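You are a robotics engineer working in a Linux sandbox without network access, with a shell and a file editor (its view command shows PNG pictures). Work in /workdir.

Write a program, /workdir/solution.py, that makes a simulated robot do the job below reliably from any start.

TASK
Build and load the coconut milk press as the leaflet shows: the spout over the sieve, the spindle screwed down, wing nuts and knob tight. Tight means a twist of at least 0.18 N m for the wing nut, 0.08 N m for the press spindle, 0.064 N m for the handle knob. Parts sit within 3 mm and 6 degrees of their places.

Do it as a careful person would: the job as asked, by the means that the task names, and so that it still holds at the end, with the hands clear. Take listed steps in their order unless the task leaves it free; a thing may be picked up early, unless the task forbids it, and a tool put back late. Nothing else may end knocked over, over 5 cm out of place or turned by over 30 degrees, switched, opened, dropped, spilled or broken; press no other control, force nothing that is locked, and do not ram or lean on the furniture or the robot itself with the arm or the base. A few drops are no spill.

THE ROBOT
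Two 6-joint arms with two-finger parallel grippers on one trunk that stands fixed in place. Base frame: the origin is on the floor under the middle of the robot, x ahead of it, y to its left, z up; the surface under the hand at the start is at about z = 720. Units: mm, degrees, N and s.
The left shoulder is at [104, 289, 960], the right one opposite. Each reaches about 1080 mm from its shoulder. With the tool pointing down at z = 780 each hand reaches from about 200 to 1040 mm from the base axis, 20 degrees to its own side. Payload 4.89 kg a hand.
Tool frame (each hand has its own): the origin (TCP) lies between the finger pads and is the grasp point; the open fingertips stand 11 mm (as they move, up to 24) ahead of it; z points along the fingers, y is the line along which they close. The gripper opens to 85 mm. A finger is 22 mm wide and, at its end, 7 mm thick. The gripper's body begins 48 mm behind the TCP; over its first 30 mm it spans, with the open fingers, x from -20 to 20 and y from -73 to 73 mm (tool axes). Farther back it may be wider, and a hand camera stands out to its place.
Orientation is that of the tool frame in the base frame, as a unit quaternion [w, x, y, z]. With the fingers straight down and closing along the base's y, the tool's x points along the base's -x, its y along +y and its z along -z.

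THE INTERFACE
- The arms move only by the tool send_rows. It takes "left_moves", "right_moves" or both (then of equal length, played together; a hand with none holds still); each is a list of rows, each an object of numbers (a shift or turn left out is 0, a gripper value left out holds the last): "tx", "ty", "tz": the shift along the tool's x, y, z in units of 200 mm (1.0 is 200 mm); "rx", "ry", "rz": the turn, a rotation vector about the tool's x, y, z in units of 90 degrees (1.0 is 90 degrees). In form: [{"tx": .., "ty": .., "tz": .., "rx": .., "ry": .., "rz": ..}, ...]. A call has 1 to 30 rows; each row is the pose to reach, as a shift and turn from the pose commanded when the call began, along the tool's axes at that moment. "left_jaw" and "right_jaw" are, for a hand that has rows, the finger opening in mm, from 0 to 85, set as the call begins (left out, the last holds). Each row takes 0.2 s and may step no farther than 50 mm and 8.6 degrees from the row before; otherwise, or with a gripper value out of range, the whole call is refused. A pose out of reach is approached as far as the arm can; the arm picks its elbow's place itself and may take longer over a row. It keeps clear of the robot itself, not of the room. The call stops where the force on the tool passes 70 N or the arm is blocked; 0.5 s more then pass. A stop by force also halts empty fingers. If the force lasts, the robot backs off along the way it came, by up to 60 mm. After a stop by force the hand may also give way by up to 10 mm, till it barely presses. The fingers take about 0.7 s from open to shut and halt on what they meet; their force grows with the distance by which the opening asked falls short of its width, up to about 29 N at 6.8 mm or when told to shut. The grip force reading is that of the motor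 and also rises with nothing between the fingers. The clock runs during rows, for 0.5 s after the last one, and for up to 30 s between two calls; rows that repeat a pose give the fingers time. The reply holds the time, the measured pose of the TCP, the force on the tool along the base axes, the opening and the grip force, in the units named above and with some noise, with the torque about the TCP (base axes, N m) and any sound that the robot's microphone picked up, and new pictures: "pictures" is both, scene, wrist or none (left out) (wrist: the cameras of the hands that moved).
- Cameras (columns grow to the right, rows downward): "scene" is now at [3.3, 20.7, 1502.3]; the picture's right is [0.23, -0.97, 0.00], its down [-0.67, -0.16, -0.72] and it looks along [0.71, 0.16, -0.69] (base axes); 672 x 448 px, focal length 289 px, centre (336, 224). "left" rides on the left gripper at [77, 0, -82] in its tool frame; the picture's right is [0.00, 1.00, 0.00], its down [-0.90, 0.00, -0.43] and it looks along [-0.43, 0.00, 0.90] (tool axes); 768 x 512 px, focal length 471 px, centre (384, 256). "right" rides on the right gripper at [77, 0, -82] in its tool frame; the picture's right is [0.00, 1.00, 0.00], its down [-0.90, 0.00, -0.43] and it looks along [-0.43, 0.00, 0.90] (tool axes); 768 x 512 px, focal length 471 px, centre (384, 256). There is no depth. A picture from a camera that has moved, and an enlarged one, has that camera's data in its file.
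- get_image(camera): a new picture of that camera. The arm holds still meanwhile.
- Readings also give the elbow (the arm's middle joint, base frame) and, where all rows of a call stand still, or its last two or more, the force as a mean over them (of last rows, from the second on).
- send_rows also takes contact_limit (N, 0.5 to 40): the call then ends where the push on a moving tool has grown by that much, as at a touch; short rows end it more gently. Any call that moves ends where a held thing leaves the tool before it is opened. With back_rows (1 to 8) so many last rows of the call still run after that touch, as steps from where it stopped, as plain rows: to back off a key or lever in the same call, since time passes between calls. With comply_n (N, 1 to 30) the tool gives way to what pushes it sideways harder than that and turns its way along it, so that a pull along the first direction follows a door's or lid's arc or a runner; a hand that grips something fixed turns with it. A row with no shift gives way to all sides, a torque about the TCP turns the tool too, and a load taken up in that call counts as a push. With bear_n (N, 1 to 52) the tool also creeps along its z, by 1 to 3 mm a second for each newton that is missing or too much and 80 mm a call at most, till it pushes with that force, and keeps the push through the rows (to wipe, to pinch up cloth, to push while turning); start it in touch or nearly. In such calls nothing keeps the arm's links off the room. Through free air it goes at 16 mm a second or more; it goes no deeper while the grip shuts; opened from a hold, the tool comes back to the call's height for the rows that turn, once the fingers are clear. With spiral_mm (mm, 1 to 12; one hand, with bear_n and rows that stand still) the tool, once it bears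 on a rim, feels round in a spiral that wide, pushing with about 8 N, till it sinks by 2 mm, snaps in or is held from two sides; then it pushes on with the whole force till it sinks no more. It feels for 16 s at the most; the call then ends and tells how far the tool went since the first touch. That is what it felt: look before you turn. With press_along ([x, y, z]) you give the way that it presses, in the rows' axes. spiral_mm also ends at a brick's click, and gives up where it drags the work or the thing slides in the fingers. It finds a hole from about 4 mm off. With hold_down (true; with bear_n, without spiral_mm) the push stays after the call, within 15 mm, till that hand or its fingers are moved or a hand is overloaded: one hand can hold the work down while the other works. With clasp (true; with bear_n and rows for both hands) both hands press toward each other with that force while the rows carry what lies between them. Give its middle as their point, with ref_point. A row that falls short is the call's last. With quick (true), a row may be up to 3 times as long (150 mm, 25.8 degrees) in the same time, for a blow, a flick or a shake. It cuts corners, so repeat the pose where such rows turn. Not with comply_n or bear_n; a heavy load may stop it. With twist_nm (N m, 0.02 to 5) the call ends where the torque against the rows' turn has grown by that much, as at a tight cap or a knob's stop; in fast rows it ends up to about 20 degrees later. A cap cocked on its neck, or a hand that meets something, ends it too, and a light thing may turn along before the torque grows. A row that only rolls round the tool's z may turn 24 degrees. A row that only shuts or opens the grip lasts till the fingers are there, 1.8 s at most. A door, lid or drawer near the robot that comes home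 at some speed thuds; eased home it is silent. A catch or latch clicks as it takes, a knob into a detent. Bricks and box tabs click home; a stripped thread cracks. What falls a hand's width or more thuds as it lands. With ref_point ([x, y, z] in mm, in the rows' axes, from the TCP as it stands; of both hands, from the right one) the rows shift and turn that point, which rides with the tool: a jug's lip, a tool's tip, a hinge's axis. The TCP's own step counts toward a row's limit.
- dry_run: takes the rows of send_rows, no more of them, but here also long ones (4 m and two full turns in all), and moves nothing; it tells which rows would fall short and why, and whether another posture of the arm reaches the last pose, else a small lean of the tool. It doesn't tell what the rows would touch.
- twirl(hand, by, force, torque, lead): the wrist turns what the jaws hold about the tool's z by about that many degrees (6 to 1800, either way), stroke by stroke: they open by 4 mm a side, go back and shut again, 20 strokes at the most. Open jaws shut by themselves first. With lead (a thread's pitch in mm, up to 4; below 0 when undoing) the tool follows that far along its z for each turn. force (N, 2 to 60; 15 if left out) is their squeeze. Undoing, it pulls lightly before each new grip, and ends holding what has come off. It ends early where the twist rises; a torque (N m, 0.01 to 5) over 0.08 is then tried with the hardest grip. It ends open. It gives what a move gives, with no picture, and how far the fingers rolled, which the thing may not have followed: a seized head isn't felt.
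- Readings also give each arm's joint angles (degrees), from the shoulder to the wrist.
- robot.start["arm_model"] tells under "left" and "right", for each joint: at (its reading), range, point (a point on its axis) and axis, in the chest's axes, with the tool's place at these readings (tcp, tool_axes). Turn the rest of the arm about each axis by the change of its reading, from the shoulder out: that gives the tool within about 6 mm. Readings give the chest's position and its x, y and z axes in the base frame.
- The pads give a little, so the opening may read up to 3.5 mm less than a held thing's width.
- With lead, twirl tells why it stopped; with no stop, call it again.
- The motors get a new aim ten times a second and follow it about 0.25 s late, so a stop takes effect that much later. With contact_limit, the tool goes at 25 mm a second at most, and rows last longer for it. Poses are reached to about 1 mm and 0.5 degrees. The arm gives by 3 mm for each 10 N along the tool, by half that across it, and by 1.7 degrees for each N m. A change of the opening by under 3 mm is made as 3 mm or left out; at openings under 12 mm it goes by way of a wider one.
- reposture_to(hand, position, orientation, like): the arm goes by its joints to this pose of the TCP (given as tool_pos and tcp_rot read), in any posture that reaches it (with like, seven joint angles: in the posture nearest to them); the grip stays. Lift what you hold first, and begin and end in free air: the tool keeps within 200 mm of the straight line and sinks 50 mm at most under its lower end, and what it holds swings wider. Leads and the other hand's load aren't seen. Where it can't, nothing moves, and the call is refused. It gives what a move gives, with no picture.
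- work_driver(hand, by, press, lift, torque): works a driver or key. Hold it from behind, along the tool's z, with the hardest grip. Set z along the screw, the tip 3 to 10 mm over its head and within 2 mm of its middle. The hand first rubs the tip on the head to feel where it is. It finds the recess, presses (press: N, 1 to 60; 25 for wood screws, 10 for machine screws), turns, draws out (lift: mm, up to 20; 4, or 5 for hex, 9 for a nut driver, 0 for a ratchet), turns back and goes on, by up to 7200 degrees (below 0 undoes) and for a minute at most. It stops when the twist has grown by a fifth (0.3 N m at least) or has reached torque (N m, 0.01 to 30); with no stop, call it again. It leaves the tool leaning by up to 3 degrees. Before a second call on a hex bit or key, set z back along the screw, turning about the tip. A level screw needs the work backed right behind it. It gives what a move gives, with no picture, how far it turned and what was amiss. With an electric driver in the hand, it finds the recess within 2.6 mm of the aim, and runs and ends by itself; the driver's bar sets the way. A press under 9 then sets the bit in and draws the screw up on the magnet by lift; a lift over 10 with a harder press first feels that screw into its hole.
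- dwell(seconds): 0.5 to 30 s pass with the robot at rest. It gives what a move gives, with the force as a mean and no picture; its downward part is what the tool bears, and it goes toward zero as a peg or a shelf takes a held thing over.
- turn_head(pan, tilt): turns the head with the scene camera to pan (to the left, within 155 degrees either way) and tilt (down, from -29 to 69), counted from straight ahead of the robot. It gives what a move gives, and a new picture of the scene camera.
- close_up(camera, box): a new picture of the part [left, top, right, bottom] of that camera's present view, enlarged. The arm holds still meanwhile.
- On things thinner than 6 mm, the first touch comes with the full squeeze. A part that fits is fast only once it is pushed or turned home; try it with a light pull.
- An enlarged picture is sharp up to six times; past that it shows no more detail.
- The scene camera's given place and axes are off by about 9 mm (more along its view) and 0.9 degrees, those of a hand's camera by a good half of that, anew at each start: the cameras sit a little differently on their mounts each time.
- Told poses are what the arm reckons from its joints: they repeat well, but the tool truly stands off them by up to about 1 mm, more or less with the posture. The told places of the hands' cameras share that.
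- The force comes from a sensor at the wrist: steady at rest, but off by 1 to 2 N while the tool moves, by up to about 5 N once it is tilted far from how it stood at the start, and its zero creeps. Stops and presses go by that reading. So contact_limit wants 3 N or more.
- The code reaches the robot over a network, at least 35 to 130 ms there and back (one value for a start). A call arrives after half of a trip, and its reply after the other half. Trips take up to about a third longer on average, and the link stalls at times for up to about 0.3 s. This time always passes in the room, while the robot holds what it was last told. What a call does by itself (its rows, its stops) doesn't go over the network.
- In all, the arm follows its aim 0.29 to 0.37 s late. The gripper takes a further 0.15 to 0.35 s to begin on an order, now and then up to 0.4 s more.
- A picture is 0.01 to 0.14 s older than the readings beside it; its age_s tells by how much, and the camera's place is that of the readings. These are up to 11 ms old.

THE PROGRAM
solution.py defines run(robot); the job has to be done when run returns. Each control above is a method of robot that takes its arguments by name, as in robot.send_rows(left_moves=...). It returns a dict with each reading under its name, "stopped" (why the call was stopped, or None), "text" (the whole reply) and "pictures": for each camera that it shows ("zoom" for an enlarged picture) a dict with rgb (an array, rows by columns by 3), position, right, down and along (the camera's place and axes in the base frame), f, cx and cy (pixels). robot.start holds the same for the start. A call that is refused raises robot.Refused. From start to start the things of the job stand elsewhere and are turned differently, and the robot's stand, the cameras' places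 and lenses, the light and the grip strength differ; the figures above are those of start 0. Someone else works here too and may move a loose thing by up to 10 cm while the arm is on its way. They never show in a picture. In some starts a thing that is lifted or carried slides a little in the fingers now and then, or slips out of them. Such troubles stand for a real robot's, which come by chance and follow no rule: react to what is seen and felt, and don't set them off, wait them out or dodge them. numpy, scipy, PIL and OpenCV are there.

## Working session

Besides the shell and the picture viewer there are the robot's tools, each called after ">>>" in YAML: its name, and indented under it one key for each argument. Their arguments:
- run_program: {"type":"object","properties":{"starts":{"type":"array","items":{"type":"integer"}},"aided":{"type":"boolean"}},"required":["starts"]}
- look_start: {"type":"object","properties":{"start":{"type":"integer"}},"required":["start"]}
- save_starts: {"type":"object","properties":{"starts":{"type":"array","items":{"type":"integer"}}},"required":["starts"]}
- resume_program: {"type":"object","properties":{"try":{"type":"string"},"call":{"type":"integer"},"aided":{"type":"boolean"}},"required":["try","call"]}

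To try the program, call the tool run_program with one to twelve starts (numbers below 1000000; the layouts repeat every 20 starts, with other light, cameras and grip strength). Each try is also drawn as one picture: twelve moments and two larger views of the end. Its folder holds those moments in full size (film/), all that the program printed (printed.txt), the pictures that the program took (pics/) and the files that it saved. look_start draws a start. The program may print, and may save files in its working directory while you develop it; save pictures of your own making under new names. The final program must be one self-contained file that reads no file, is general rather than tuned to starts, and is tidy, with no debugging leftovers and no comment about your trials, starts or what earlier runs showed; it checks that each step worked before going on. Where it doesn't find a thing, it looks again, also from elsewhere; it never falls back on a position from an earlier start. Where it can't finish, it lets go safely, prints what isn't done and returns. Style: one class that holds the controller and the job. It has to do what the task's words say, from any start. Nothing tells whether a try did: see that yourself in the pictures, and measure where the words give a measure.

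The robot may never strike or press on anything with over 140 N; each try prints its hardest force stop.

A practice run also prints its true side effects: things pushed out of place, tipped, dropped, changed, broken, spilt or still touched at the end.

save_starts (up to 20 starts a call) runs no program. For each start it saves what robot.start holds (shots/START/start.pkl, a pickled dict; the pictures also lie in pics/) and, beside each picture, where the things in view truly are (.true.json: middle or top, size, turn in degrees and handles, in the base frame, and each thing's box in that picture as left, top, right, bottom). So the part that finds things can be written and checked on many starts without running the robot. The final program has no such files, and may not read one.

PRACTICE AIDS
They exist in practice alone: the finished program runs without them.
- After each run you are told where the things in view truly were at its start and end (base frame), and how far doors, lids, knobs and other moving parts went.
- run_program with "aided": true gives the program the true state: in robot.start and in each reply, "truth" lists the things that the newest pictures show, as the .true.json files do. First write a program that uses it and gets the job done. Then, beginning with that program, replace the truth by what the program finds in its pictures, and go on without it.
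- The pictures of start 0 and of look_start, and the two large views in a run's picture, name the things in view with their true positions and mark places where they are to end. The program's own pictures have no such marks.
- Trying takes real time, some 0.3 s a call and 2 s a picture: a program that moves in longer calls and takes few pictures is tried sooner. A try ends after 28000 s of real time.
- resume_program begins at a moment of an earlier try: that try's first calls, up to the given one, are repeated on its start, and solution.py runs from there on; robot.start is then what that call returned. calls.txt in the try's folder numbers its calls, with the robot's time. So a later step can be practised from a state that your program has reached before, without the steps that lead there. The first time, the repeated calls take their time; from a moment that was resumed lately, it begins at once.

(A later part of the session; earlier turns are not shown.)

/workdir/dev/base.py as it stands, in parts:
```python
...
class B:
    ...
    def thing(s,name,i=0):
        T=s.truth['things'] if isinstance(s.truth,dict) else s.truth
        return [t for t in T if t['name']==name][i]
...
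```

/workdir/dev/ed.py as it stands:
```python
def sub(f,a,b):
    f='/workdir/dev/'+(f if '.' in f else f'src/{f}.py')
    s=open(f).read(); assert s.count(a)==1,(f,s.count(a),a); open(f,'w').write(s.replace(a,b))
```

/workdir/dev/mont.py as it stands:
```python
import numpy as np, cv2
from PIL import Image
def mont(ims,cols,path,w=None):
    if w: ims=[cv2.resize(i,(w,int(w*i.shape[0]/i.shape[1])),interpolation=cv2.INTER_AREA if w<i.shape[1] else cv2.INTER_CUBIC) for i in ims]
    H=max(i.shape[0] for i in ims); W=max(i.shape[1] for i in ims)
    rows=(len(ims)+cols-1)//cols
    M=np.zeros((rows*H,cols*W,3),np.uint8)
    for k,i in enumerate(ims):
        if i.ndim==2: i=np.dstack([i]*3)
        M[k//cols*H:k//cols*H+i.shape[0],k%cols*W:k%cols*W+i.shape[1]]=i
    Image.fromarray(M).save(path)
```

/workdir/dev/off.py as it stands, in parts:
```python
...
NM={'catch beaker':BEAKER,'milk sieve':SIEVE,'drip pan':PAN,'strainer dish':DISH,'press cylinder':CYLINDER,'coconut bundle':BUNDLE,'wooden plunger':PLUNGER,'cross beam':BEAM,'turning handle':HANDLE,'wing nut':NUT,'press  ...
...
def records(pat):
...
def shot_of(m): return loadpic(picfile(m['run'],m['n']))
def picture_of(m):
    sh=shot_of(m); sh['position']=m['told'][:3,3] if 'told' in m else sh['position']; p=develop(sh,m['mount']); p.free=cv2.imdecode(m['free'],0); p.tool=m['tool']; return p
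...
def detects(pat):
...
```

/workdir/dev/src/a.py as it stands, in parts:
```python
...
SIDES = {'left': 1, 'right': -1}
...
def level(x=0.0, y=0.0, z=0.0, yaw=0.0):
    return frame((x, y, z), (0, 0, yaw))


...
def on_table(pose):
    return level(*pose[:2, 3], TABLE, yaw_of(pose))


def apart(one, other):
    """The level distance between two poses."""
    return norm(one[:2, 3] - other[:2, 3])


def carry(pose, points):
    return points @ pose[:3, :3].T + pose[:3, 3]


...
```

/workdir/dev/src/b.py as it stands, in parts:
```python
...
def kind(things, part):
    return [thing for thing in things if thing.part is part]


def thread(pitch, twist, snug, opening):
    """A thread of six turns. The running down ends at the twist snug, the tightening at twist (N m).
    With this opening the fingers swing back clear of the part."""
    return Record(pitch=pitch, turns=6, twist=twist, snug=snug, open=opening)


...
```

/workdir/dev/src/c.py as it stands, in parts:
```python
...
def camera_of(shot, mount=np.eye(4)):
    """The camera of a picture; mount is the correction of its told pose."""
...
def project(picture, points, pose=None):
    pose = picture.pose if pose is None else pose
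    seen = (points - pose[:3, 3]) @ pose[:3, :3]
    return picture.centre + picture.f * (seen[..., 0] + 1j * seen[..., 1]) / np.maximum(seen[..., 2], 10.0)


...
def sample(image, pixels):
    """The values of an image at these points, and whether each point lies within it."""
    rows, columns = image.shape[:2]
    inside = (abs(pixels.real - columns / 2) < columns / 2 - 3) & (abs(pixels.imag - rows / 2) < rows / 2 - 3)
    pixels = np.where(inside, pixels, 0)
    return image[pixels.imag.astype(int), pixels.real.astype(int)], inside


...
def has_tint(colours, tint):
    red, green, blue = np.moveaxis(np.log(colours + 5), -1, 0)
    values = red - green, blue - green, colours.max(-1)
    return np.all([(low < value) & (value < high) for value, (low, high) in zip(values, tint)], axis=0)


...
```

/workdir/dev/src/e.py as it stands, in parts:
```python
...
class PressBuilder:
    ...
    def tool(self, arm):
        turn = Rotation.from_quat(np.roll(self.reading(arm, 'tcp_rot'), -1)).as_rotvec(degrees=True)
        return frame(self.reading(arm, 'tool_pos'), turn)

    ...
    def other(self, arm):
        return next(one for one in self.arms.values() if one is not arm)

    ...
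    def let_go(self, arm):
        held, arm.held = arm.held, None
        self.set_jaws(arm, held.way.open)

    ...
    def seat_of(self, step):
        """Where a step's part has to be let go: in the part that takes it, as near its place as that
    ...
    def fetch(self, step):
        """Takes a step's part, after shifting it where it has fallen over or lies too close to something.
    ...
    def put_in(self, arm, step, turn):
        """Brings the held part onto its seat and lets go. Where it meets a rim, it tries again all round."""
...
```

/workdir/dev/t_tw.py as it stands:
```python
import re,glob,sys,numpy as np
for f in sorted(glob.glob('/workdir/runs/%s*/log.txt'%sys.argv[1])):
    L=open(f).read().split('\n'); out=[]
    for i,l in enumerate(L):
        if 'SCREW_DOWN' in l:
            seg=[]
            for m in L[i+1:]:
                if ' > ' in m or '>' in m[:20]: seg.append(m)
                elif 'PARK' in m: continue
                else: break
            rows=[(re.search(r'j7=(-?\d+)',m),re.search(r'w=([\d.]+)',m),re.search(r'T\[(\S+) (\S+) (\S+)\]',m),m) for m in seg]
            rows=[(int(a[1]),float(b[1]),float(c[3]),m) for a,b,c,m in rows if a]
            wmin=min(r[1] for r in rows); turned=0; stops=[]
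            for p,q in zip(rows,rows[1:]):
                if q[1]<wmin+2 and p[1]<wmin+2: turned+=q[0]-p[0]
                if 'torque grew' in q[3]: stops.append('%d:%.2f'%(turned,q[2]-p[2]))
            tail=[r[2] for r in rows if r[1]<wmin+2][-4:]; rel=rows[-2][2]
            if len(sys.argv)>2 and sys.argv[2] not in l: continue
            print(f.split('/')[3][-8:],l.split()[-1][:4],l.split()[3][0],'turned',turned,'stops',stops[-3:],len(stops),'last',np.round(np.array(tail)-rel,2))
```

```bash
cd /workdir; grep -v " > " runs/042_start141/log.txt | awk '/DO first wing/{f=1} /DO press spindle/{f=0} f' | grep -v "SURVEY\|FOLLOW\|stand True\|CLEAR" | cut -c1-260 | sed 's/ y-0.0 t0.0//g; s/ t0.0//g' | head -110
```

```text
 186  319.3 DO first wing nut
 186  319.3  FETCH first wing nut
 186  319.3   FIND
 188  322.2    loose knob (853.8 -194.5 724.0) handle (794.3 -316.4 724.0 y29.3) nut (690.6 -410.4 720.0 y54.2) spindle (793.8 -160.4 724.0 y-25.1) nut (731.5 -232.5 724.0 y26.3) tray (797.9 -246.8 720.0 y90.1)
 188  322.2   found wing nut rest 0 (690.6 -410.4 720.0 y54.2) margin 0.25 TRUE (690.0 -410.0 720.0 y54.0) tilt 0
 188  322.2   PICK_UP wing nut
 190  326.2    measure wing nut  exp (690.6 -410.4 720.0 y54.2) got (692.1 -396.0 720.0 y-0.1) sup 0.22 TRUE (645.0 -472.0 720.0 y54.0) tilt 0
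 190  326.2    !! pick_up it is not where it was seen
 190  326.2   !! fetch it is not where it was seen
 190  326.2  !! do it is not where it was seen
 191  329.2 DO first wing nut
 191  329.2  FETCH first wing nut
 191  329.2   FIND
 193  331.6    loose knob (853.9 -194.6 724.0) handle (794.3 -316.5 724.0 y28.5) nut (731.6 -232.7 724.0 y9.7) spindle (793.8 -160.5 724.0 y-25.6) tray (797.8 -246.8 720.0 y90.1)
 193  331.6   found wing nut rest 0 (731.6 -232.7 724.0 y9.7) margin 0.21 TRUE (731.0 -233.0 724.0 y10.0) tilt 0
 193  331.6   PICK_UP wing nut
 195  335.4    measure wing nut  exp (731.6 -232.7 724.0 y9.7) got (732.1 -232.9 724.0 y10.4) sup 0.87 TRUE (731.0 -233.0 724.0 y10.0) tilt 0
 201  345.3  PUT_IN right first wing nut
 202  348.5   MEASURE_HELD right
 203  348.5    measure wing nut  exp (831.3 -22.2 940.7 y14.0 t0.2) got (831.6 -22.6 940.7 y13.3 t0.2) sup 0.84 TRUE (830.0 -23.0 940.0 y13.0) tilt 1
 203  348.5   held [-0.5 -0.3 26.3] [0.9 -180.0 -0.4]
 210  360.1  CHECK right first wing nut
 210  360.1   INSPECT right wing nut
 212  360.1    measure wing nut  exp (831.7 -21.9 908.9 y14.3) got (831.7 -22.3 908.9 y14.1) sup 0.85 TRUE (831.0 -22.0 908.0 y14.0) tilt 0
 212  360.1  SCREW_DOWN right first wing nut
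 268  481.5   TIGHTEN
 295  512.8   tight (np.float64(-31.901868838629497), np.False_) felt [0.01 0.03] [0.01 -0.00 0.11 0.18 0.21 0.26 0.04]
 300  519.9   TIGHTEN
 311  532.9   tight (np.float64(142.2596019216904), np.True_) felt [0.03 0.02] [0.22 0.33 0.03]
 313  536.4  CHECK right first wing nut
 313  536.4   INSPECT right wing nut
 315  536.4    measure wing nut  exp (831.7 -22.4 901.5 y-38.0) got (831.2 -22.1 901.5 y-11.4) sup 0.77 TRUE (831.0 -22.0 901.0 y-11.0) tilt 0
 315  536.4 DO second wing nut
 315  536.4  FETCH second wing nut
 315  536.4   FIND
 317  542.0    loose knob (853.8 -194.2 724.0) handle (794.2 -316.3 724.0 y28.5) spindle (793.6 -160.3 724.0 y-25.3) tray (797.6 -246.6 720.0 y90.1)
 319  547.8    loose knob (853.2 -194.7 724.0) handle (794.5 -316.3 724.0 y29.4) spindle (793.0 -160.7 724.0 y-24.9) tray (798.9 -245.2 720.0 y90.1)
 321  552.3    loose spindle (793.1 -160.4 724.0 y-25.2) knob (844.7 -186.9 724.0) handle (794.5 -316.3 724.0 y29.4) tray (798.9 -245.2 720.0 y90.1)
 323  558.9    loose spindle (793.1 -160.4 724.0 y-25.2) knob (844.7 -186.9 724.0) handle (794.5 -316.3 724.0 y29.4) tray (798.9 -245.2 720.0 y90.1)
 325  564.0    loose spindle (793.9 -160.8 724.0 y-25.4) knob (748.2 -4.4 778.0) handle (794.5 -316.3 724.0 y29.4) tray (798.9 -245.2 720.0 y90.1)
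 327  568.3    loose knob (854.0 -194.2 724.0) handle (794.5 -317.0 724.0 y29.4) nut (876.7 -709.8 720.0 y-77.3) spindle (793.9 -160.8 724.0 y-25.4) tray (798.9 -245.2 720.0 y90.1)
 327  568.3   found wing nut rest 0 (876.7 -709.8 720.0 y-77.3) margin 0.05 TRUE (636.0 -485.0 720.0 y54.0) tilt 0
 327  568.3   PICK_UP wing nut
 329  572.5    measure wing nut  exp (876.7 -709.8 720.0 y-77.3) got (868.2 -710.4 720.0 y0.0) sup 0.15 TRUE (636.0 -485.0 720.0 y54.0) tilt 0
 329  572.5    !! pick_up it is not where it was seen
 329  572.5   !! fetch it is not where it was seen
 329  572.5  !! do it is not where it was seen
 330  575.6 DO second wing nut
 330  575.6  FETCH second wing nut
 330  575.6   FIND
 332  579.0    loose knob (853.9 -194.7 724.0) handle (794.2 -316.6 724.0 y29.3) spindle (793.7 -160.7 724.0 y-24.9) tray (797.8 -247.0 720.0 y90.1)
 334  584.9    loose knob (853.6 -195.1 724.0) handle (795.0 -316.6 724.0 y29.3) spindle (793.4 -161.1 724.0 y-25.1) tray (799.3 -247.8 720.0 y89.9)
 336  589.6    loose spindle (793.0 -160.4 724.0 y25.6) knob (845.8 -186.8 724.0) handle (795.0 -316.6 724.0 y29.3) tray (799.3 -247.8 720.0 y89.9)
 338  596.3    loose spindle (793.0 -160.4 724.0 y25.6) knob (845.8 -186.8 724.0) handle (795.0 -316.6 724.0 y29.3) tray (799.3 -247.8 720.0 y89.9)
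 340  601.3    loose spindle (793.2 -160.8 724.0 y19.1) knob (746.8 -17.1 778.0) handle (795.0 -316.6 724.0 y29.3) tray (799.3 -247.8 720.0 y89.9)
 342  605.7    loose knob (854.1 -194.2 724.0) handle (794.4 -317.0 724.0 y29.3) spindle (793.2 -160.8 724.0 y19.1) tray (799.3 -247.8 720.0 y89.9)
 344  611.0    loose knob (789.4 637.4 720.0) handle (794.4 -317.0 724.0 y29.3) spindle (793.2 -160.8 724.0 y19.1) tray (799.3 -247.8 720.0 y89.9)
 346  615.9    loose knob (853.5 -194.9 724.0) handle (794.5 -317.1 724.0 y27.5) spindle (793.4 -160.6 724.0 y31.2) tray (799.4 -246.5 720.0 y89.9)
 346  615.9    !! find it is not to be seen
 346  615.9   !! fetch it is not to be seen
 346  615.9  !! do it is not to be seen
 346  615.9 DO second wing nut
 346  615.9  FETCH second wing nut
 346  615.9   FIND
 348  623.3    loose knob (853.8 -194.6 724.0) handle (794.4 -316.6 724.0 y29.3) spindle (793.9 -160.7 724.0 y-19.6) tray (798.0 -246.9 720.0 y90.1)
 350  629.2    loose knob (853.5 -194.8 724.0) handle (794.6 -316.4 724.0 y29.4) spindle (793.2 -160.9 724.0 y-24.6) tray (799.1 -245.3 720.0 y90.1)
 352  634.1    loose spindle (793.3 -160.3 724.0 y25.6) knob (845.8 -186.6 724.0) handle (794.6 -316.4 724.0 y29.4) tray (799.1 -245.3 720.0 y90.1)
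 354  640.8    loose spindle (793.3 -160.3 724.0 y25.6) knob (845.8 -186.6 724.0) handle (794.6 -316.4 724.0 y29.4) tray (799.1 -245.3 720.0 y90.1)
 356  646.0    loose spindle (793.8 -160.6 724.0 y18.7) knob (845.8 -186.6 724.0) handle (794.6 -316.4 724.0 y29.4) tray (799.1 -245.3 720.0 y90.1)
 358  650.5    loose knob (853.9 -194.2 724.0) nut (876.8 -709.0 720.0 y-77.2) spindle (793.8 -160.6 724.0 y18.7) handle (794.6 -316.4 724.0 y29.4) tray (799.1 -245.3 720.0 y90.1)
 358  650.5   found wing nut rest 0 (876.8 -709.0 720.0 y-77.2) margin 0.04 TRUE (636.0 -485.0 720.0 y54.0) tilt 0
 358  650.5   PICK_UP wing nut
 360  654.8    measure wing nut  exp (876.8 -709.0 720.0 y-77.2) got (867.2 -710.1 720.0) sup 0.15 TRUE (636.0 -485.0 720.0 y54.0) tilt 0
 360  654.8    !! pick_up it is not where it was seen
 360  654.8   !! fetch it is not where it was seen
 360  654.8  !! do it is not where it was seen
 361  657.9 DO second wing nut
 361  657.9  FETCH second wing nut
 361  657.9   FIND
 363  661.3    loose knob (853.6 -194.6 724.0) handle (793.9 -316.4 724.0 y29.3) spindle (793.6 -160.6 724.0 y-21.9) tray (797.5 -246.8 720.0 y90.1)
 365  667.1    loose knob (853.2 -195.2 724.0) handle (794.7 -316.6 724.0 y29.4) spindle (793.1 -161.1 724.0 y-25.0) tray (799.0 -245.7 720.0 y90.1)
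 367  671.8    loose spindle (793.0 -160.6 724.0 y13.5) knob (844.8 -186.8 724.0) handle (794.7 -316.6 724.0 y29.4) tray (799.0 -245.7 720.0 y90.1)
 369  678.5    loose spindle (793.0 -160.6 724.0 y13.5) knob (844.8 -186.8 724.0) handle (794.7 -316.6 724.0 y29.4) tray (799.0 -245.7 720.0 y90.1)
 371  683.6    loose spindle (793.5 -160.7 724.0 y25.3) knob (748.4 -18.3 778.0) handle (794.7 -316.6 724.0 y29.4) tray (799.0 -245.7 720.0 y90.1)
 373  688.0    loose handle (794.7 -316.9 724.0 y29.3) knob (854.2 -194.1 724.0) spindle (793.5 -160.7 724.0 y25.3) tray (799.0 -245.7 720.0 y90.1)
 375  693.5    loose handle (794.7 -316.9 724.0 y29.3) knob (854.2 -194.1 724.0) spindle (793.5 -160.7 724.0 y25.3) tray (799.0 -245.7 720.0 y90.1)
 377  698.4    loose knob (853.4 -194.6 724.0) spindle (793.4 -160.5 724.0 y-15.6) handle (794.5 -316.7 724.0 y28.7) tray (798.9 -246.3 720.0 y89.7)
 377  698.4    !! find it is not to be seen
 377  698.4   !! fetch it is not to be seen
 377  698.4  !! do it is not to be seen
 377  698.4 DO second wing nut
 377  698.4  FETCH second wing nut
 377  698.4   FIND
 379  705.8    loose knob (854.2 -194.3 724.0) handle (794.4 -316.4 724.0 y29.3) spindle (793.9 -160.5 724.0 y-26.1) tray (798.2 -246.8 720.0 y90.2)
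 381  711.8    loose knob (853.5 -194.8 724.0) handle (794.9 -316.3 724.0 y29.4) spindle (793.4 -160.9 724.0 y-19.2) tray (799.3 -247.5 720.0 y89.9)
 383  716.6    loose spindle (793.3 -160.5 724.0 y8.0) knob (845.7 -186.6 724.0) handle (794.9 -316.3 724.0 y29.4) tray (799.3 -247.5 720.0 y89.9)
 385  723.4    loose spindle (793.3 -160.5 724.0 y8.0) knob (845.7 -186.6 724.0) handle (794.9 -316.3 724.0 y29.4) tray (799.3 -247.5 720.0 y89.9)
 387  728.6    loose spindle (793.5 -160.6 724.0 y12.5) knob (529.7 12.1 720.0) handle (794.9 -316.3 724.0 y29.4) tray (799.3 -247.5 720.0 y89.9)
 389  733.0    loose handle (794.7 -317.0 724.0 y29.2) knob (854.1 -194.4 724.0) nut (878.3 -710.2 720.0 y-77.5) spindle (793.5 -160.6 724.0 y12.5) tray (799.3 -247.5 720.0 y89.9)
 389  733.0   found wing nut rest 0 (878.3 -710.2 720.0 y-77.5) margin 0.04 TRUE (636.0 -485.0 720.0 y54.0) tilt 0
 389  733.0   PICK_UP wing nut
 391  737.4    measure wing nut  exp (878.3 -710.2 720.0 y-77.5) got (869.4 -711.3 720.0 y0.0) sup 0.14 TRUE (636.0 -485.0 720.0 y54.0) tilt 0
 391  737.4    !! pick_up it is not where it was seen
 391  737.4   !! fetch it is not where it was seen
 391  737.4  !! do it is not where it was seen
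 392  740.5 DO second wing nut
 392  740.5  FETCH second wing nut
 392  740.5   FIND
 394  743.9    loose knob (854.0 -194.3 724.0) handle (794.2 -316.3 724.0 y29.3) spindle (793.8 -160.3 724.0 y-26.0) tray (797.8 -246.7 720.0 y90.1)
 396  749.6    loose knob (853.3 -194.9 724.0) handle (794.7 -316.5 724.0 y29.4) spindle (793.2 -160.9 724.0 y-25.5) nut (637.8 -484.1 720.0 y-1.1) tray (799.0 -245.5 720.0 y90.1)
```

```bash
cd /workdir/dev; ls; cat t_marg.py; ls ../runs/042_start141/pics | sed -n '1,200p' | grep -n "31[5-9]\|32[0-9]"
```

```text
ba1.pkl
ba1.py
ba2.py
ba3.pkl
ba3.py
base.py
cal.pkl
data.py
ed.py
exp_drop.py
exp_drop2.py
geo.py
h.py
h2.py
kin.py
lay.py
m3.py
mont.py
off.py
old
om.py
p1.py
p2.py
p3.py
pm.py
reach.py
src
t_cal.py
t_col.py
t_cons.py
t_d1.py
t_det.py
t_dev.py
t_dims.py
t_fall.py
t_fall2.py
t_fall3.py
t_fall4.py
t_hs.py
t_map.py
t_marg.py
t_meas.py
t_p2.py
t_p3.py
t_pan.py
t_plan.py
t_prof.py
t_sd.py
t_spout.py
t_teal.py
t_tool.py
t_top.py
t_tray.py
t_trays.py
t_tw.py
t_view.py
vis.py
wrap.py
from off import *
import collections
T=collections.defaultdict(list); F=collections.defaultdict(list)
for pat in ('033','034'):
  for m in detects(pat):
    if 'margins' not in m or m['name']=='press stand': continue
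    for P,g in zip(m['got'],m['margins']):
        (T if any(apart(P,t)<8 for t in m['trues']) else F)[m['name']].append(g)
for n in T:
    t=np.array(T[n]); f=np.array(F[n] or [0])
    print('%-16s true n=%d pct 1/5/20/50: %s   false n=%d pct 50/90/100 %s'%(n,len(t),np.percentile(t,[1,5,20,50]).round(2),len(F[n]),np.percentile(f,[50,90,100]).round(2)))
```

```bash
cd /workdir/dev; cat off.py; cat om.py; ls ../runs/042_start141/pics | head -5; ls ../runs/042_start141/pics | wc -l
```

```text
import time,pickle,sys,glob,json
exec(''.join(open(f'/workdir/dev/src/{k}.py').read() for k in 'abcde'))
from mont import mont
NM={'catch beaker':BEAKER,'milk sieve':SIEVE,'drip pan':PAN,'strainer dish':DISH,'press cylinder':CYLINDER,'coconut bundle':BUNDLE,'wooden plunger':PLUNGER,'cross beam':BEAM,'turning handle':HANDLE,'wing nut':NUT,'press spindle':SPINDLE,'handle knob':KNOB,'press stand':STAND}
def loadpic(f):
    j=dict(json.load(open(f[:-4]+'.json'))); j['rgb']=cv2.imread(f)[...,::-1].copy(); return j
def records(pat):
    for run in sorted(glob.glob(f'/workdir/runs/{pat}*')):
        try: f=open(run+'/measures.pkl','rb')
        except OSError: continue
        while True:
            try: m=pickle.load(f)
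            except EOFError: break
            m['run']=run; m['id']=run.split('/')[-1].replace('_start','/')+':%d'%m['n']
            if m['edges'].shape[1]==9: m['edges']=np.c_[m['edges'],np.zeros(len(m['edges']))]
            m['true']=None
            if m['truth']:
                t=min(m['truth'],key=lambda t:norm(np.array(t['centre'][:2])-m['expected'][:2,3]))
                m['true']=level(*t['centre'][:2],t['foot_top_z'][0],t['yaw'])@level(0,17 if t['name']=='drip pan' else 0); m['tilt']=t.get('tilt',0)
            m.setdefault('kind','held' if len(m['a'])>2 else 'stand' if m['a'][0][2]==8 else 'hover')
            yield m
_IDX={}
def picfile(run,n):
    if run not in _IDX:
        ns=[int(l.split()[0]) for l in open(run+'/log.txt') if any('> '+k in l for k in ('get_image','close_up','turn_head'))]
        fs=sorted((f for f in glob.glob(run+'/pics/*.png') if '/000_' not in f),key=lambda f:int(f.split('/')[-1].split('_')[0]))
        _IDX[run]=dict(zip(ns,fs))
        if len(ns)!=len(fs): print('count',run,len(ns),len(fs))
    return _IDX[run][n]
def shot_of(m): return loadpic(picfile(m['run'],m['n']))
def picture_of(m):
    sh=shot_of(m); sh['position']=m['told'][:3,3] if 'told' in m else sh['position']; p=develop(sh,m['mount']); p.free=cv2.imdecode(m['free'],0); p.tool=m['tool']; return p
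def over(m,p,edges,pose,txt='',gamma=1):
    im=(255*(shot_of(m)['rgb']/255.)**gamma).astype(np.uint8)
    px,_,sh,_=trace(p,outline(edges_at(edges,pose),p.pose[:3,3]))
    for q in px[sh]: cv2.circle(im,(int((q.real-.5)*16),int((q.imag-.5)*16)),20,(0,255,0),-1,cv2.LINE_AA,4)
    im=im[::-1,::-1].copy(); cv2.putText(im,m['id']+' '+txt,(5,28),0,1,(255,255,0),2); return im
def detects(pat):
    for run in sorted(glob.glob(f'/workdir/runs/{pat}*')):
        try: f=open(run+'/detects.pkl','rb')
        except OSError: continue
        while True:
            try: m=pickle.load(f)
            except EOFError: break
            m['run']=run; m['id']=run.split('/')[-1].replace('_start','/')+':%d'%m['n']
            m['trues']=[level(*t['centre'][:2],t['foot_top_z'][0],t['yaw'])@level(0,{'drip pan':17,'press stand':40}.get(t['name'],0)) for t in m['truth']]
            yield m
def fallen_pics(pat='03[5-9]'):
    for run in sorted(glob.glob(f'/workdir/runs/{pat}*')):
        try: f=open(run+'/fallen.pkl','rb')
        except OSError: continue
        while True:
            try: m=pickle.load(f)
            except EOFError: break
            m['run']=run; m['id']=run.split('/')[-1].replace('_start','/')+':%d'%m['n']
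            yield m
import sys,glob,cv2
from mont import mont
run=sorted(glob.glob(f'/workdir/runs/{sys.argv[1]}*'))[-1]
cols=int(sys.argv[2]); w=int(sys.argv[3]); ims=[]
fs=sorted(glob.glob(run+'/ov/*.jpg'))
for a in sys.argv[4:]:
    for f in fs:
        b=f.split('/')[-1][:-4]
        if (a.isdigit() and int(b[:4])==int(a)) or (not a.isdigit() and a in b):
            im=cv2.imread(f)[::-1,::-1,::-1].copy(); cv2.putText(im,b,(5,28),0,1,(255,255,0),2); ims.append(im)
mont(ims,cols,'/workdir/v/a.png',w=w)
000_left.json
000_left.png
000_right.json
000_right.png
000_scene.json
290
```

```bash
cd /workdir/dev; cat > t_miss.py <<'E'
from off import *
run='/workdir/runs/042_start141'
ims=[]
for m in detects('042_start141'):
    if m['name']=='wing nut' and m['n'] in (317,319,327,329,334,342,396,346):
        p=picture_of(m); true=level(636,-485,720,54)
        px=project(p,true[:3,3][None])[0]
        print(m['n'],px,[ (P[:3,3].round()) for P in m['got']], 'dist from middle',apart(m['middle'],true))
        im=shot_of(m)['rgb'].copy(); cv2.circle(im,(int(px.real),int(px.imag)),30,(255,0,0),1); cv2.putText(im,str(m['n']),(5,28),0,1,(255,255,0),2); ims.append(im)
mont(ims,2,'/workdir/v/a.png',w=768)
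E
python3 t_miss.py
```

```text
317 (52.93322822586424-59.053340163175505j) [] dist from middle 287.98080265324677
319 (440.5553509149711+422.21820665331995j) [] dist from middle 287.98080265324677
327 (287.8033357487663-17.127100879423097j) [array([ 877., -710.,  720.])] dist from middle 166.25603224783688
334 (439.82009141227627+425.808249533309j) [] dist from middle 289.93257895356845
342 (282.26257538597645-17.984255987917322j) [array([ 877., -710.,  720.])] dist from middle 167.7113795209877
346 (694.0588749827325-95.14705241078099j) [] dist from middle 289.93257895356845
346 (557.0295906379703-399.601540149538j) [] dist from middle 289.93257895356845
346 (992.3264699901209-514.6624598352151j) [] dist from middle 289.93257895356845
346 (955.5746649188674-2356.589464721848j) [] dist from middle 499.5531100735142
346 (1074.551145639492-888.1615589305948j) [] dist from middle 499.5531100735142
346 (112.27562846186703-1526.216681805086j) [] dist from middle 495.1042855901526
346 (467.6277837503197-53.137061867533475j) [array([ 877., -710.,  720.])] dist from middle 167.7113795209877
346 (4991.264091472427-22946.195541740093j) [] dist from middle 852.8059787751421
346 (694.0588749827325-95.14705241078099j) [] dist from middle 289.93257895356845
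396 (441.9408381185071+424.0041252797768j) [array([ 638., -484.,  720.])] dist from middle 288.17666011674794
```

View /workdir/v/a.png

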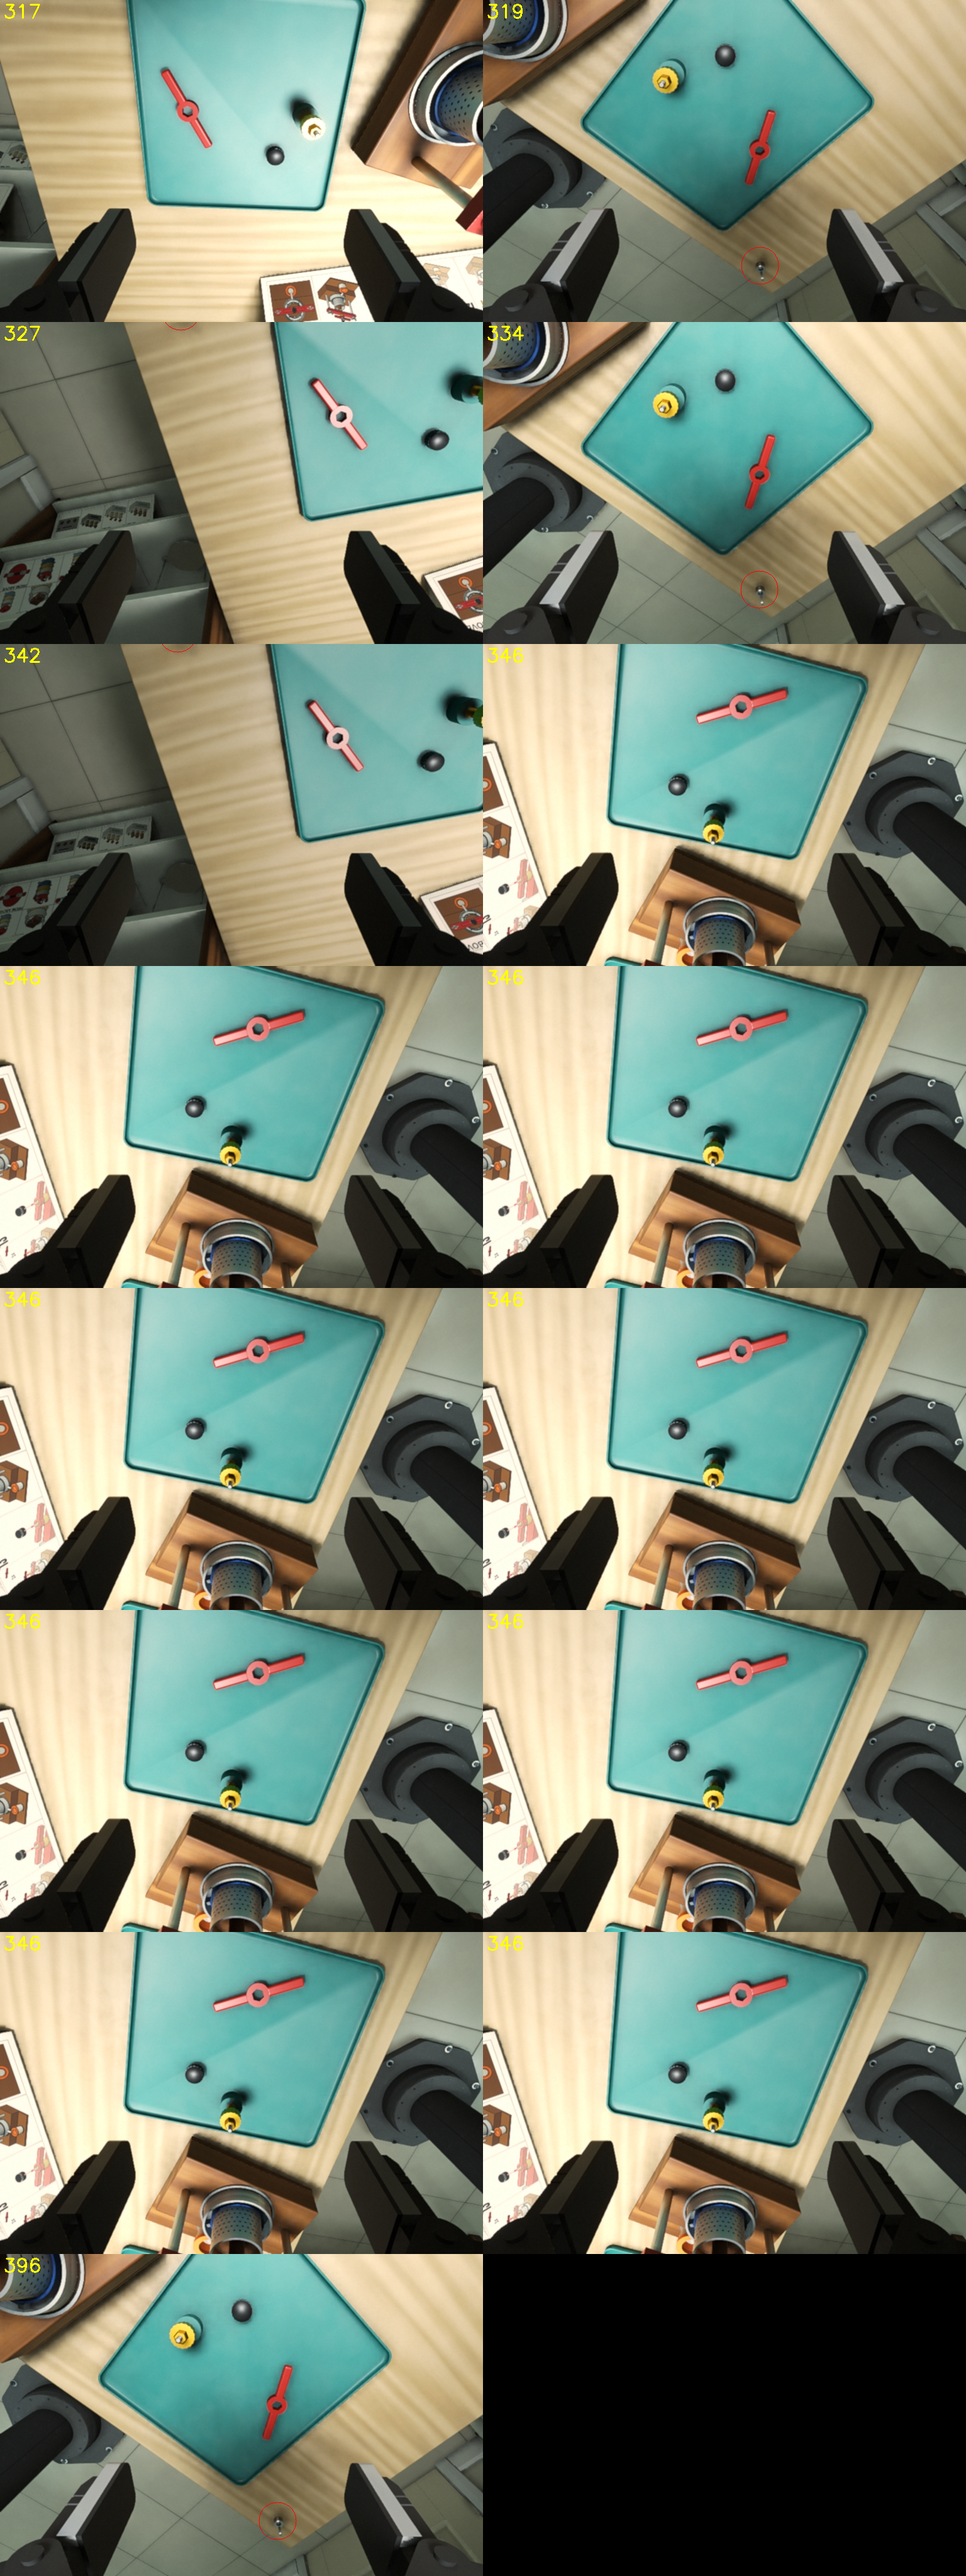

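```bash
cd /workdir; for d in runs/03[0-4]_start* runs/04[1-2]_start* runs/02[5-9]_start*; do [ -f $d/log.txt ] && grep -B3 "!! [a-z_]* it slipped out" $d/log.txt | grep -v "!! \(do\|fetch\|shift\)" | awk -v d=$d '/!!/{print d; print "   " p2; print "   " p1; exit} {p2=p1; p1=$0}' | cut -c1-150; done
```

```text
runs/031_start66
    508  884.5  PUT_IN right turning handle
    509  886.0   > r 15  [723.6 -390.3 942.5] j7=2 w=0.0 F[-0.2 0.1 0.8] T[-0.02 -0.02 -0.03] STOP row 5 (right hand): the held thing left the tool; t
runs/031_start72
   1090 1950.4    > r 1 {'right_jaw': 0.0} [829.7 -348.0 752.3] j7=-77 w=28.3 F[-0.5 0.5 0.7] T[-0.08 -0.09 0.04] 
   1091 1952.0    > r 6 {'contact_limit': 9} [829.5 -348.1 776.7] j7=-77 w=0.0 F[-0.5 0.3 0.0] T[-0.05 -0.07 0.00] STOP row 6 (right hand): the held t
runs/033_start70
     97  171.6  PUT_IN left strainer dish
     98  173.0   > l 10  [853.7 247.1 844.4] j7=-6 w=73.9 F[-0.1 -0.3 -0.6] T[0.04 0.00 -0.01] STOP row 5 (left hand): the held thing left the tool; t
runs/034_start80
    149  257.6  PUT_IN right plunger
    150  259.5   > r 10  [667.0 -36.6 919.5] j7=4 w=14.8 F[0.5 0.6 -0.1] T[-0.08 0.08 -0.01] STOP row 5 (right hand): the held thing left the tool; th
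runs/034_start82
     38   78.5  PUT_IN left catch beaker
     39   80.5   > l 11  [722.0 216.1 831.4] j7=-7 w=44.4 F[-0.5 0.4 -0.2] T[-0.07 -0.05 -0.03] STOP row 7 (left hand): the held thing left the tool; 
runs/041_start124
    467  773.6  PUT_IN right press spindle
    468  775.2   > r 12  [792.9 -260.2 980.4] j7=2 w=0.0 F[-0.6 0.1 -0.1] T[-0.01 -0.09 0.03] STOP row 5 (right hand): the held thing left the tool; t
runs/041_start136
    152  272.3    > r 1 {'right_jaw': 15.0} [647.8 -270.2 776.0] j7=2 w=22.0 F[0.6 -0.2 0.4] T[0.02 0.08 0.01] 
    153  274.2    > r 6 {'contact_limit': 9} [647.3 -270.2 804.1] j7=2 w=16.0 F[0.2 0.3 0.0] T[-0.04 0.02 -0.02] 
runs/041_start82
    530 1015.0  PUT_IN right turning handle
    531 1016.8   > r 30  [786.5 -189.2 995.7] j7=-74 w=0.0 F[0.4 -0.2 0.1] T[0.01 0.06 -0.02] STOP row 6 (right hand): the held thing left the tool; t
runs/041_start85
    115  187.9  PUT_IN left press cylinder
    116  190.3   > l 15  [724.5 363.1 882.2] j7=2 w=64.5 F[0.5 -0.4 0.1] T[0.07 0.06 -0.01] STOP row 8 (left hand): the held thing left the tool; the 
runs/041_start88
     95  164.3  PUT_IN left strainer dish
     96  166.2   > l 21  [883.1 164.2 957.2] j7=70 w=73.9 F[0.0 0.7 0.8] T[-0.06 0.01 0.01] STOP row 6 (left hand): the held thing left the tool; the 
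runs/042_start124
    115  190.5  PUT_IN left press cylinder
    116  192.1   > l 13  [738.2 346.0 876.7] j7=-7 w=65.3 F[-0.1 -0.5 0.7] T[0.05 0.01 -0.01] STOP row 4 (left hand): the held thing left the tool; th
runs/042_start132
    212  366.2     > r 1 {'right_jaw': 0.0} [678.0 -285.9 759.6] j7=-36 w=3.8 F[-0.4 -0.2 1.3] T[0.01 -0.04 -0.01] 
    213  368.1     > r 6 {'contact_limit': 9} [677.8 -286.0 787.6] j7=-36 w=0.0 F[-0.4 -0.1 0.4] T[0.00 -0.05 -0.02] STOP row 6 (right hand): the held
runs/042_start157
    101  185.7  PUT_IN left strainer dish
    102  189.3   > l 15  [811.0 0.9 853.8] j7=-19 w=70.5 F[-0.3 0.5 0.8] T[-0.06 -0.02 0.00] STOP row 15 (left hand): the held thing left the tool; th
runs/042_start159
    513  894.0  PUT_IN right turning handle
    514  895.6   > r 16  [732.5 -363.5 942.1] j7=-80 w=0.0 F[0.0 0.2 0.8] T[0.00 -0.04 0.02] STOP row 5 (right hand): the held thing left the tool; th
```

```bash
cd /workdir/dev; cat > t_tint.py <<'E'
from off import *
import collections
R=collections.defaultdict(list)
for pat in ('034','041','042'):
  for m in records(pat):
    if m['kind']!='stand' or m['got'][1]<0.3 or m['name'] not in NM: continue
    part=NM[m['name']]; sh=shot_of(m); sh['position']=m['told'][:3,3]
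    p=camera_of(sh,m['mount']); rgb=cv2.GaussianBlur(sh['rgb'].astype(np.float32),(0,0),1)
    px=project(p,carry(m['got'][0],part.probe))
    c,inside=sample(rgb,px); free=sample(cv2.imdecode(m['free'],0),px)[0]>0
    ok=inside&free
    med=np.median(c[ok],axis=0) if ok.any() else np.zeros(3)
    R[m['name']].append((bool(has_tint(med,part.tint)),has_tint(c[ok],part.tint).mean() if ok.any() else 0,m['id'],med.round()))
for n,v in R.items():
    print(n,len(v),'pass',sum(a[0] for a in v),'share pct',np.percentile([a[1] for a in v],[0,5,20,50]).round(2),[ (a[2],a[3]) for a in v if not a[0]][:3])
E
python3 t_tint.py
```

```text
catch beaker 35 pass 35 share pct [1. 1. 1. 1.] []
milk sieve 35 pass 35 share pct [0.76 0.79 1.   1.  ] []
drip pan 35 pass 35 share pct [0.96 0.97 1.   1.  ] []
strainer dish 33 pass 33 share pct [0.9  0.98 1.   1.  ] []
press cylinder 33 pass 33 share pct [0.89 0.95 1.   1.  ] []
coconut bundle 55 pass 42 share pct [0.11 0.26 0.48 0.91] [('034/81:175', array([48., 46., 41.], dtype=float32)), ('034/81:186', array([66., 63., 58.], dtype=float32)), ('034/87:151', array([58., 56., 47.], dtype=float32))]
wooden plunger 33 pass 33 share pct [0.87 0.91 0.99 1.  ] []
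cross beam 33 pass 33 share pct [0.7  0.99 1.   1.  ] []
wing nut 158 pass 158 share pct [0.88 0.95 0.98 1.  ] []
press spindle 74 pass 74 share pct [0.91 0.95 0.98 1.  ] []
turning handle 30 pass 30 share pct [0.91 0.93 1.   1.  ] []
handle knob 67 pass 67 share pct [0.67 0.72 0.78 0.86] []
```

```bash
cd /workdir/dev; cp -r src old/src_042; python3 - <<'E'
from ed import sub
sub('c','''def trace(picture, edges''','''def shows_tint(picture, points, tint):
    colours, inside = sample(picture.rgb, project(picture, points))
    return inside.any() and has_tint(np.median(colours[inside], axis=0), tint)


def trace(picture, edges''')
sub('c','''        colours, inside = sample(picture.rgb, project(picture, carry(pose, part.probe)))
        if inside.any() and has_tint(np.median(colours[inside], axis=0), part.tint):
''','''        if shows_tint(picture, carry(pose, part.probe), part.tint):
''')
sub('e','''        return self.stand @ inv(stand) @ pose if support > 0.3 else None
''','''        if support > 0.3 and shows_tint(picture, carry(pose, part.probe), part.tint[:2]):
            return self.stand @ inv(stand) @ pose
        return None
''')
sub('e','''        """A loose part of this kind. Looks on its tray first, then all over the table, and at last for one
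        that leans, lies on its side or stands in another."""
        arm, views = self.arms[part.hand], []
        tray, side = self.trays[arm.name], SIDES[arm.name]
        for middle, roll in ((tray, 0), (tray, 140), (self.stand, -60 * side), (self.stand, 120 * side),
                             (level(-200) @ self.stand, 0), (level(0, 200 * side) @ tray, 0),
                             (self.trays[self.other(arm).name], 0), (tray, -100)):
''','''        """A loose part of this kind. Looks on its tray first, then round where it seemed to be and all over the
        table, and at last for one that leans, lies on its side or stands in another."""
        arm, views = self.arms[part.hand], []
        tray, side = self.trays[arm.name], SIDES[arm.name]
        missed = [(on_table(thing.pose), 0) for thing in kind(self.refuted, part)[-2:]]
        for middle, roll in ((tray, 0), (tray, 140), *missed, (level(-160, 140 * side) @ tray, 0),
                             (self.stand, -60 * side), (self.stand, 120 * side), (level(-200) @ self.stand, 0),
                             (level(-160, -120 * side) @ tray, 0), (level(40, 200 * side) @ tray, 0),
                             (self.trays[self.other(arm).name], 0), (tray, -100)):
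''')
sub('e','''                    self.let_go(arm)
                    self.built[step.name] = Record(part=part, pose=inv(self.stand) @ self.seat_of(step) @ turn, turned=0.0)
''','''                    self.let_go(arm)
''')
sub('e','''        """One attempt at a step, from the state that it is in."""
        arm, rolls = self.arms[step.part.hand], (0, -70, 70)
        if step.name not in self.built:
            arm, turn = self.fetch(step)
            self.put_in(arm, step, turn)
            rolls = (None, -70, 70)
''','''        """One attempt at a step, from the state that it is in. A part that has left the fingers over its
        seat, let go or not, counts as built until the check shows otherwise."""
        arm, rolls = self.arms[step.part.hand], (0, -70, 70)
        if step.name not in self.built:
            arm, turn = self.fetch(step)
            held, rolls = arm.held, (None, -70, 70)
            try:
                self.put_in(arm, step, turn)
            finally:
                seat = self.seat_of(step) @ turn
                if not arm.held and apart(self.tool(arm) @ held.pose, seat) < 20:
                    self.built[step.name] = Record(part=step.part, pose=inv(self.stand) @ seat, turned=0.0)
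''')
sub('e','''        part on in small steps. Gives the heading reached and whether it is tight: the twist was felt, or
        most of it before the pads slipped, and it goes when the fingers open."""
        screw, ends, idle, felt = part.thread, (max(plan.last, start - 45), start), [], []
''','''        part on in small steps. Gives the heading reached and whether it is tight: the twist was felt, or
        most of it before the pads slipped, and it goes when the fingers open."""
        screw, ends, idle, felt = part.thread, (max(plan.last, start - 45), start), [], []
''')
sub('e','''np.arange(start - 2.5, ends[0] - 1, -2.5):''','''np.arange(start - screw.step, ends[0] - 1, -screw.step):''')
sub('b','''def thread(pitch, twist, snug, opening):
    """A thread of six turns. The running down ends at the twist snug, the tightening at twist (N m).
    With this opening the fingers swing back clear of the part."""
    return Record(pitch=pitch, turns=6, twist=twist, snug=snug, open=opening)
''','''def thread(pitch, snug, twist, step, opening):
    """A thread of six turns. The running down ends at the twist snug; the tightening goes on by so many
    degrees a step, up to twist (N m). With this opening the fingers swing back clear of the part."""
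    return Record(pitch=pitch, turns=6, snug=snug, twist=twist, step=step, open=opening)
''')
sub('b','thread(1.25, twist=0.3, snug=0.1, opening=48)','thread(1.25, snug=0.1, twist=0.3, step=2.5, opening=48)')
sub('b','''thread=thread(1.75, twist=0.2, snug=0.08, opening=37), grip=grip(26.8, 46))''','''thread=thread(1.75, snug=0.08, twist=0.2, step=1.8, opening=37),
    grip=grip(26.8, 46))''')
sub('b','thread(1.0, twist=0.16, snug=0.08, opening=36)','thread(1.0, snug=0.08, twist=0.16, step=1.5, opening=36)')
E
sed -i 's/ok=inside&free/ok=inside/; s/has_tint(med,part.tint)/has_tint(med,part.tint[:2])/; s/has_tint(c\[ok\],part.tint)/has_tint(c[ok],part.tint[:2])/' t_tint.py; python3 t_tint.py; grep -v " > " ../runs/042_start143/log.txt | awk '/DO second wing/{f=1} /DO press spindle/{f=0} f' | grep -v "SURVEY\|FOLLOW\|stand True\|CLEAR" | cut -c1-230 | sed 's/ y-0.0 t0.0//g; s/ t0.0//g' | head -12; grep -A12 "DO catch beaker" ../runs/042_start159/log.txt | grep "found\|measure" | cut -c1-200 | head -3
```

```text
catch beaker 35 pass 35 share pct [1. 1. 1. 1.] []
milk sieve 35 pass 35 share pct [0.76 0.79 1.   1.  ] []
drip pan 35 pass 35 share pct [0.94 0.97 0.98 0.99] []
strainer dish 33 pass 33 share pct [1. 1. 1. 1.] []
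press cylinder 33 pass 33 share pct [0.99 1.   1.   1.  ] []
coconut bundle 55 pass 55 share pct [0.79 0.89 0.99 1.  ] []
wooden plunger 33 pass 33 share pct [0.87 0.96 1.   1.  ] []
cross beam 33 pass 33 share pct [0.7  0.99 1.   1.  ] []
wing nut 158 pass 158 share pct [0.92 0.96 1.   1.  ] []
press spindle 74 pass 74 share pct [0.91 0.95 0.98 1.  ] []
turning handle 30 pass 30 share pct [0.91 0.93 1.   1.  ] []
handle knob 67 pass 67 share pct [1. 1. 1. 1.] []
 305  530.9 DO second wing nut
 305  530.9  FETCH second wing nut
 305  530.9   FIND
 307  536.7    loose knob (709.4 -402.6 720.0) nut (669.8 -297.9 724.0 y-58.7) spindle (743.1 -160.6 724.0 y-25.7) handle (787.6 -290.7 724.0 y87.8) tray (747.6 -246.5 720.0 y90.0)
 307  536.7   found wing nut rest 0 (669.8 -297.9 724.0 y-58.7) margin 0.31 TRUE (670.0 -298.0 724.0 y-58.0) tilt 0
 307  536.7   PICK_UP wing nut
 309  541.2    measure wing nut  exp (669.8 -297.9 724.0 y-58.7) got (669.7 -298.1 724.0 y-59.9) sup 0.02 TRUE (746.0 -306.0 724.0 y-59.0) tilt 0
 309  541.2    !! pick_up it is not where it was seen
 309  541.2   !! fetch it is not where it was seen
 309  541.2  !! do it is not where it was seen
 310  544.5 DO second wing nut
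 310  544.5  FETCH second wing nut
  32   60.0   found catch beaker rest 0 (622.0 183.5 724.0 y-0.0 t0.0) margin 0.24 TRUE (623.0 183.0 724.0 y-84.0 t0.0) tilt 0
  34   64.5    measure catch beaker  exp (622.0 183.5 724.0 y-0.0 t0.0) got (626.4 179.1 724.0 y-0.0 t0.0) sup 0.06 TRUE (606.0 223.0 724.0 y-88.0 t0.0) tilt 0
  37   69.2   found catch beaker rest 0 (605.4 223.4 724.0 y-0.0 t0.0) margin 0.31 TRUE (606.0 223.0 724.0 y-88.0 t0.0) tilt 0
```

```bash
cd /workdir/dev; cat exp_drop2.py; cd ..; for d in runs/042_start*; do echo -n "$d "; grep -c "" $d/log.txt; grep "END" $d/log.txt; done; cd dev; python3 t_tw.py 042 knob | tail -30
```

```text
def _tell(self, part, tag):
    self.view(self.arms[part.hand], self.trays[part.hand], 410, 0, jaw=85)
    self.look(self.arms[part.hand])
    ts = [t for t in _S.truth if t['name'] == _name(part)]
    print(tag, _name(part), 'call', _S.n, [(t['centre'], t['tilt']) for t in ts], flush=True)


def _drop(self, step, mode, rng):
    arm, turn = self.fetch(step)
    held, part = arm.held, step.part
    tray = self.trays[part.hand]
    if mode == 'rim':
        side = SIDES[part.hand]
        solids = np.vstack([solids_at(t.part.solids, t.pose) for t in self.loose] + [solids_at(STAND.solids, self.stand)])
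        rim = carry(tray, TRAY.edges[:, :3])
        rim = rim[rim[:, 0] < tray[0, 3] + 60]
        free = rim[outside(rim, solids).min(1) > part.core + (100 if part in () else 40)]
        p = free[rng.integers(len(free))]
        p = p + unit((tray[:3, 3] - p) * (1, 1, 0)) * (0.45 * part.core if part.period != 180 else 30)
        spot = level(p[0], p[1], 736, yaw_of(held.source))
        goal = spot @ inv(held.pose)
    else:
        near = tray @ level(*rng.uniform(-90, 90, 2))
        spots = self.free_spots(CYLINDER if part.hand == 'left' else KNOB, near)
        lean = 75 if part is not SPINDLE else 35
        for _ in range(200):
            goal = level(*spots[0][:2, 3], 790 if part is not SPINDLE else 800, rng.uniform(0, 360)) @ frame(turn=(0, 180 - lean, 0))
            if posture(arm, raised(goal, 100))[1] > 15 and abs(posture(arm, goal)[0]) < 150 and not needed_rise(carry(goal, self.body(arm, 85)), self.obstacles(), 3, 3):
                break
        else:
            raise ValueError('no drop pose')
    self.travel(arm, raised(goal, 40))
    self.move(arm, goal)
    self.let_go(arm)
    self.lift(arm, 70)
    _tell(self, part, 'DROPPED ' + mode)


def _drop_run(self):
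    rng = np.random.default_rng(int(abs(self.tool(self.arms['left'])[0, 3]) * 100))
    self.prepare()
    steps = {s.name: Record(**{**vars(s), 'base': None}) for s in STEPS}
    for name, mode in (('catch beaker', 'lie'), ('milk sieve', 'rim'), ('press cylinder', 'lie'), ('press spindle', 'lie')):
        step = steps[name]
        try:
            self.clear_hands()
            if step.part is SPINDLE:
                self.persist('plunger', lambda slack: (self.fetch(steps['plunger']), self.set_down(self.arms['right'], level(*self.stand[:2, 3], 778))))
                self.persist('beam', lambda slack: self.do(steps['cross beam'], slack))
            _drop(self, step, mode, rng)
        except Exception as e:
            print('ERR', name, repr(e))
            continue
        def again(slack):
            arm, turn = self.fetch(step)
            if step.part is SPINDLE:
                self.put_in(arm, step, turn)
                self.check(arm, step, slack, (None, -70, 70))
        ok = self.persist(name, again)
        self.persist('clear', lambda _: self.clear_hands())
        _tell(self, step.part, 'RECOVERED' if ok else 'FAILED')
    self.park_both()
PressBuilder.run = _drop_run
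runs/042_start124 965
 625 1074.5 END cpu 61
runs/042_start129 1078
 726 1358.2 END cpu 67
runs/042_start132 1121
 766 1433.7 END cpu 71
runs/042_start138 963
 628 1161.5 END cpu 69
runs/042_start141 1121
 688 1291.1 END cpu 114
runs/042_start143 911
 595 1087.3 END cpu 59
runs/042_start146 892
 579 1047.8 END cpu 58
runs/042_start150 915
 587 1057.0 END cpu 59
runs/042_start155 860
 560 1008.1 END cpu 56
runs/042_start157 464
 207  532.2 END cpu 142
runs/042_start159 948
 604 1072.4 END cpu 62
runs/042_start88 993
 661 1261.0 END cpu 60
start124 knob r turned 2168 stops ['2168:-0.14'] 1 last [0.15 0.14 0.14 0.  ]
start129 knob r turned 2263 stops ['2263:-0.17'] 1 last [0.18 0.18 0.17 0.  ]
start132 knob r turned 2263 stops ['2263:0.08'] 1 last [-0.09 -0.08 -0.08  0.  ]
start138 knob l turned -2275 stops ['-2275:-0.04'] 1 last [0.   0.02 0.04 0.  ]
start141 knob r turned 2152 stops ['2152:-0.11'] 1 last [0.09 0.1  0.11 0.  ]
start143 knob r turned 2150 stops ['2150:-0.12'] 1 last [0.12 0.11 0.12 0.  ]
start146 knob r turned 2151 stops ['2151:-0.12'] 1 last [0.12 0.1  0.12 0.  ]
start150 knob l turned -2153 stops ['-2153:-0.13'] 1 last [0.13 0.1  0.13 0.  ]
start155 knob r turned 2149 stops ['2149:-0.10'] 1 last [0.1  0.09 0.1  0.  ]
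start159 knob r turned 2151 stops ['2151:-0.12'] 1 last [0.12 0.1  0.12 0.  ]
_start88 knob r turned 2260 stops ['2260:-0.03'] 1 last [0.02 0.05 0.03 0.  ]
```

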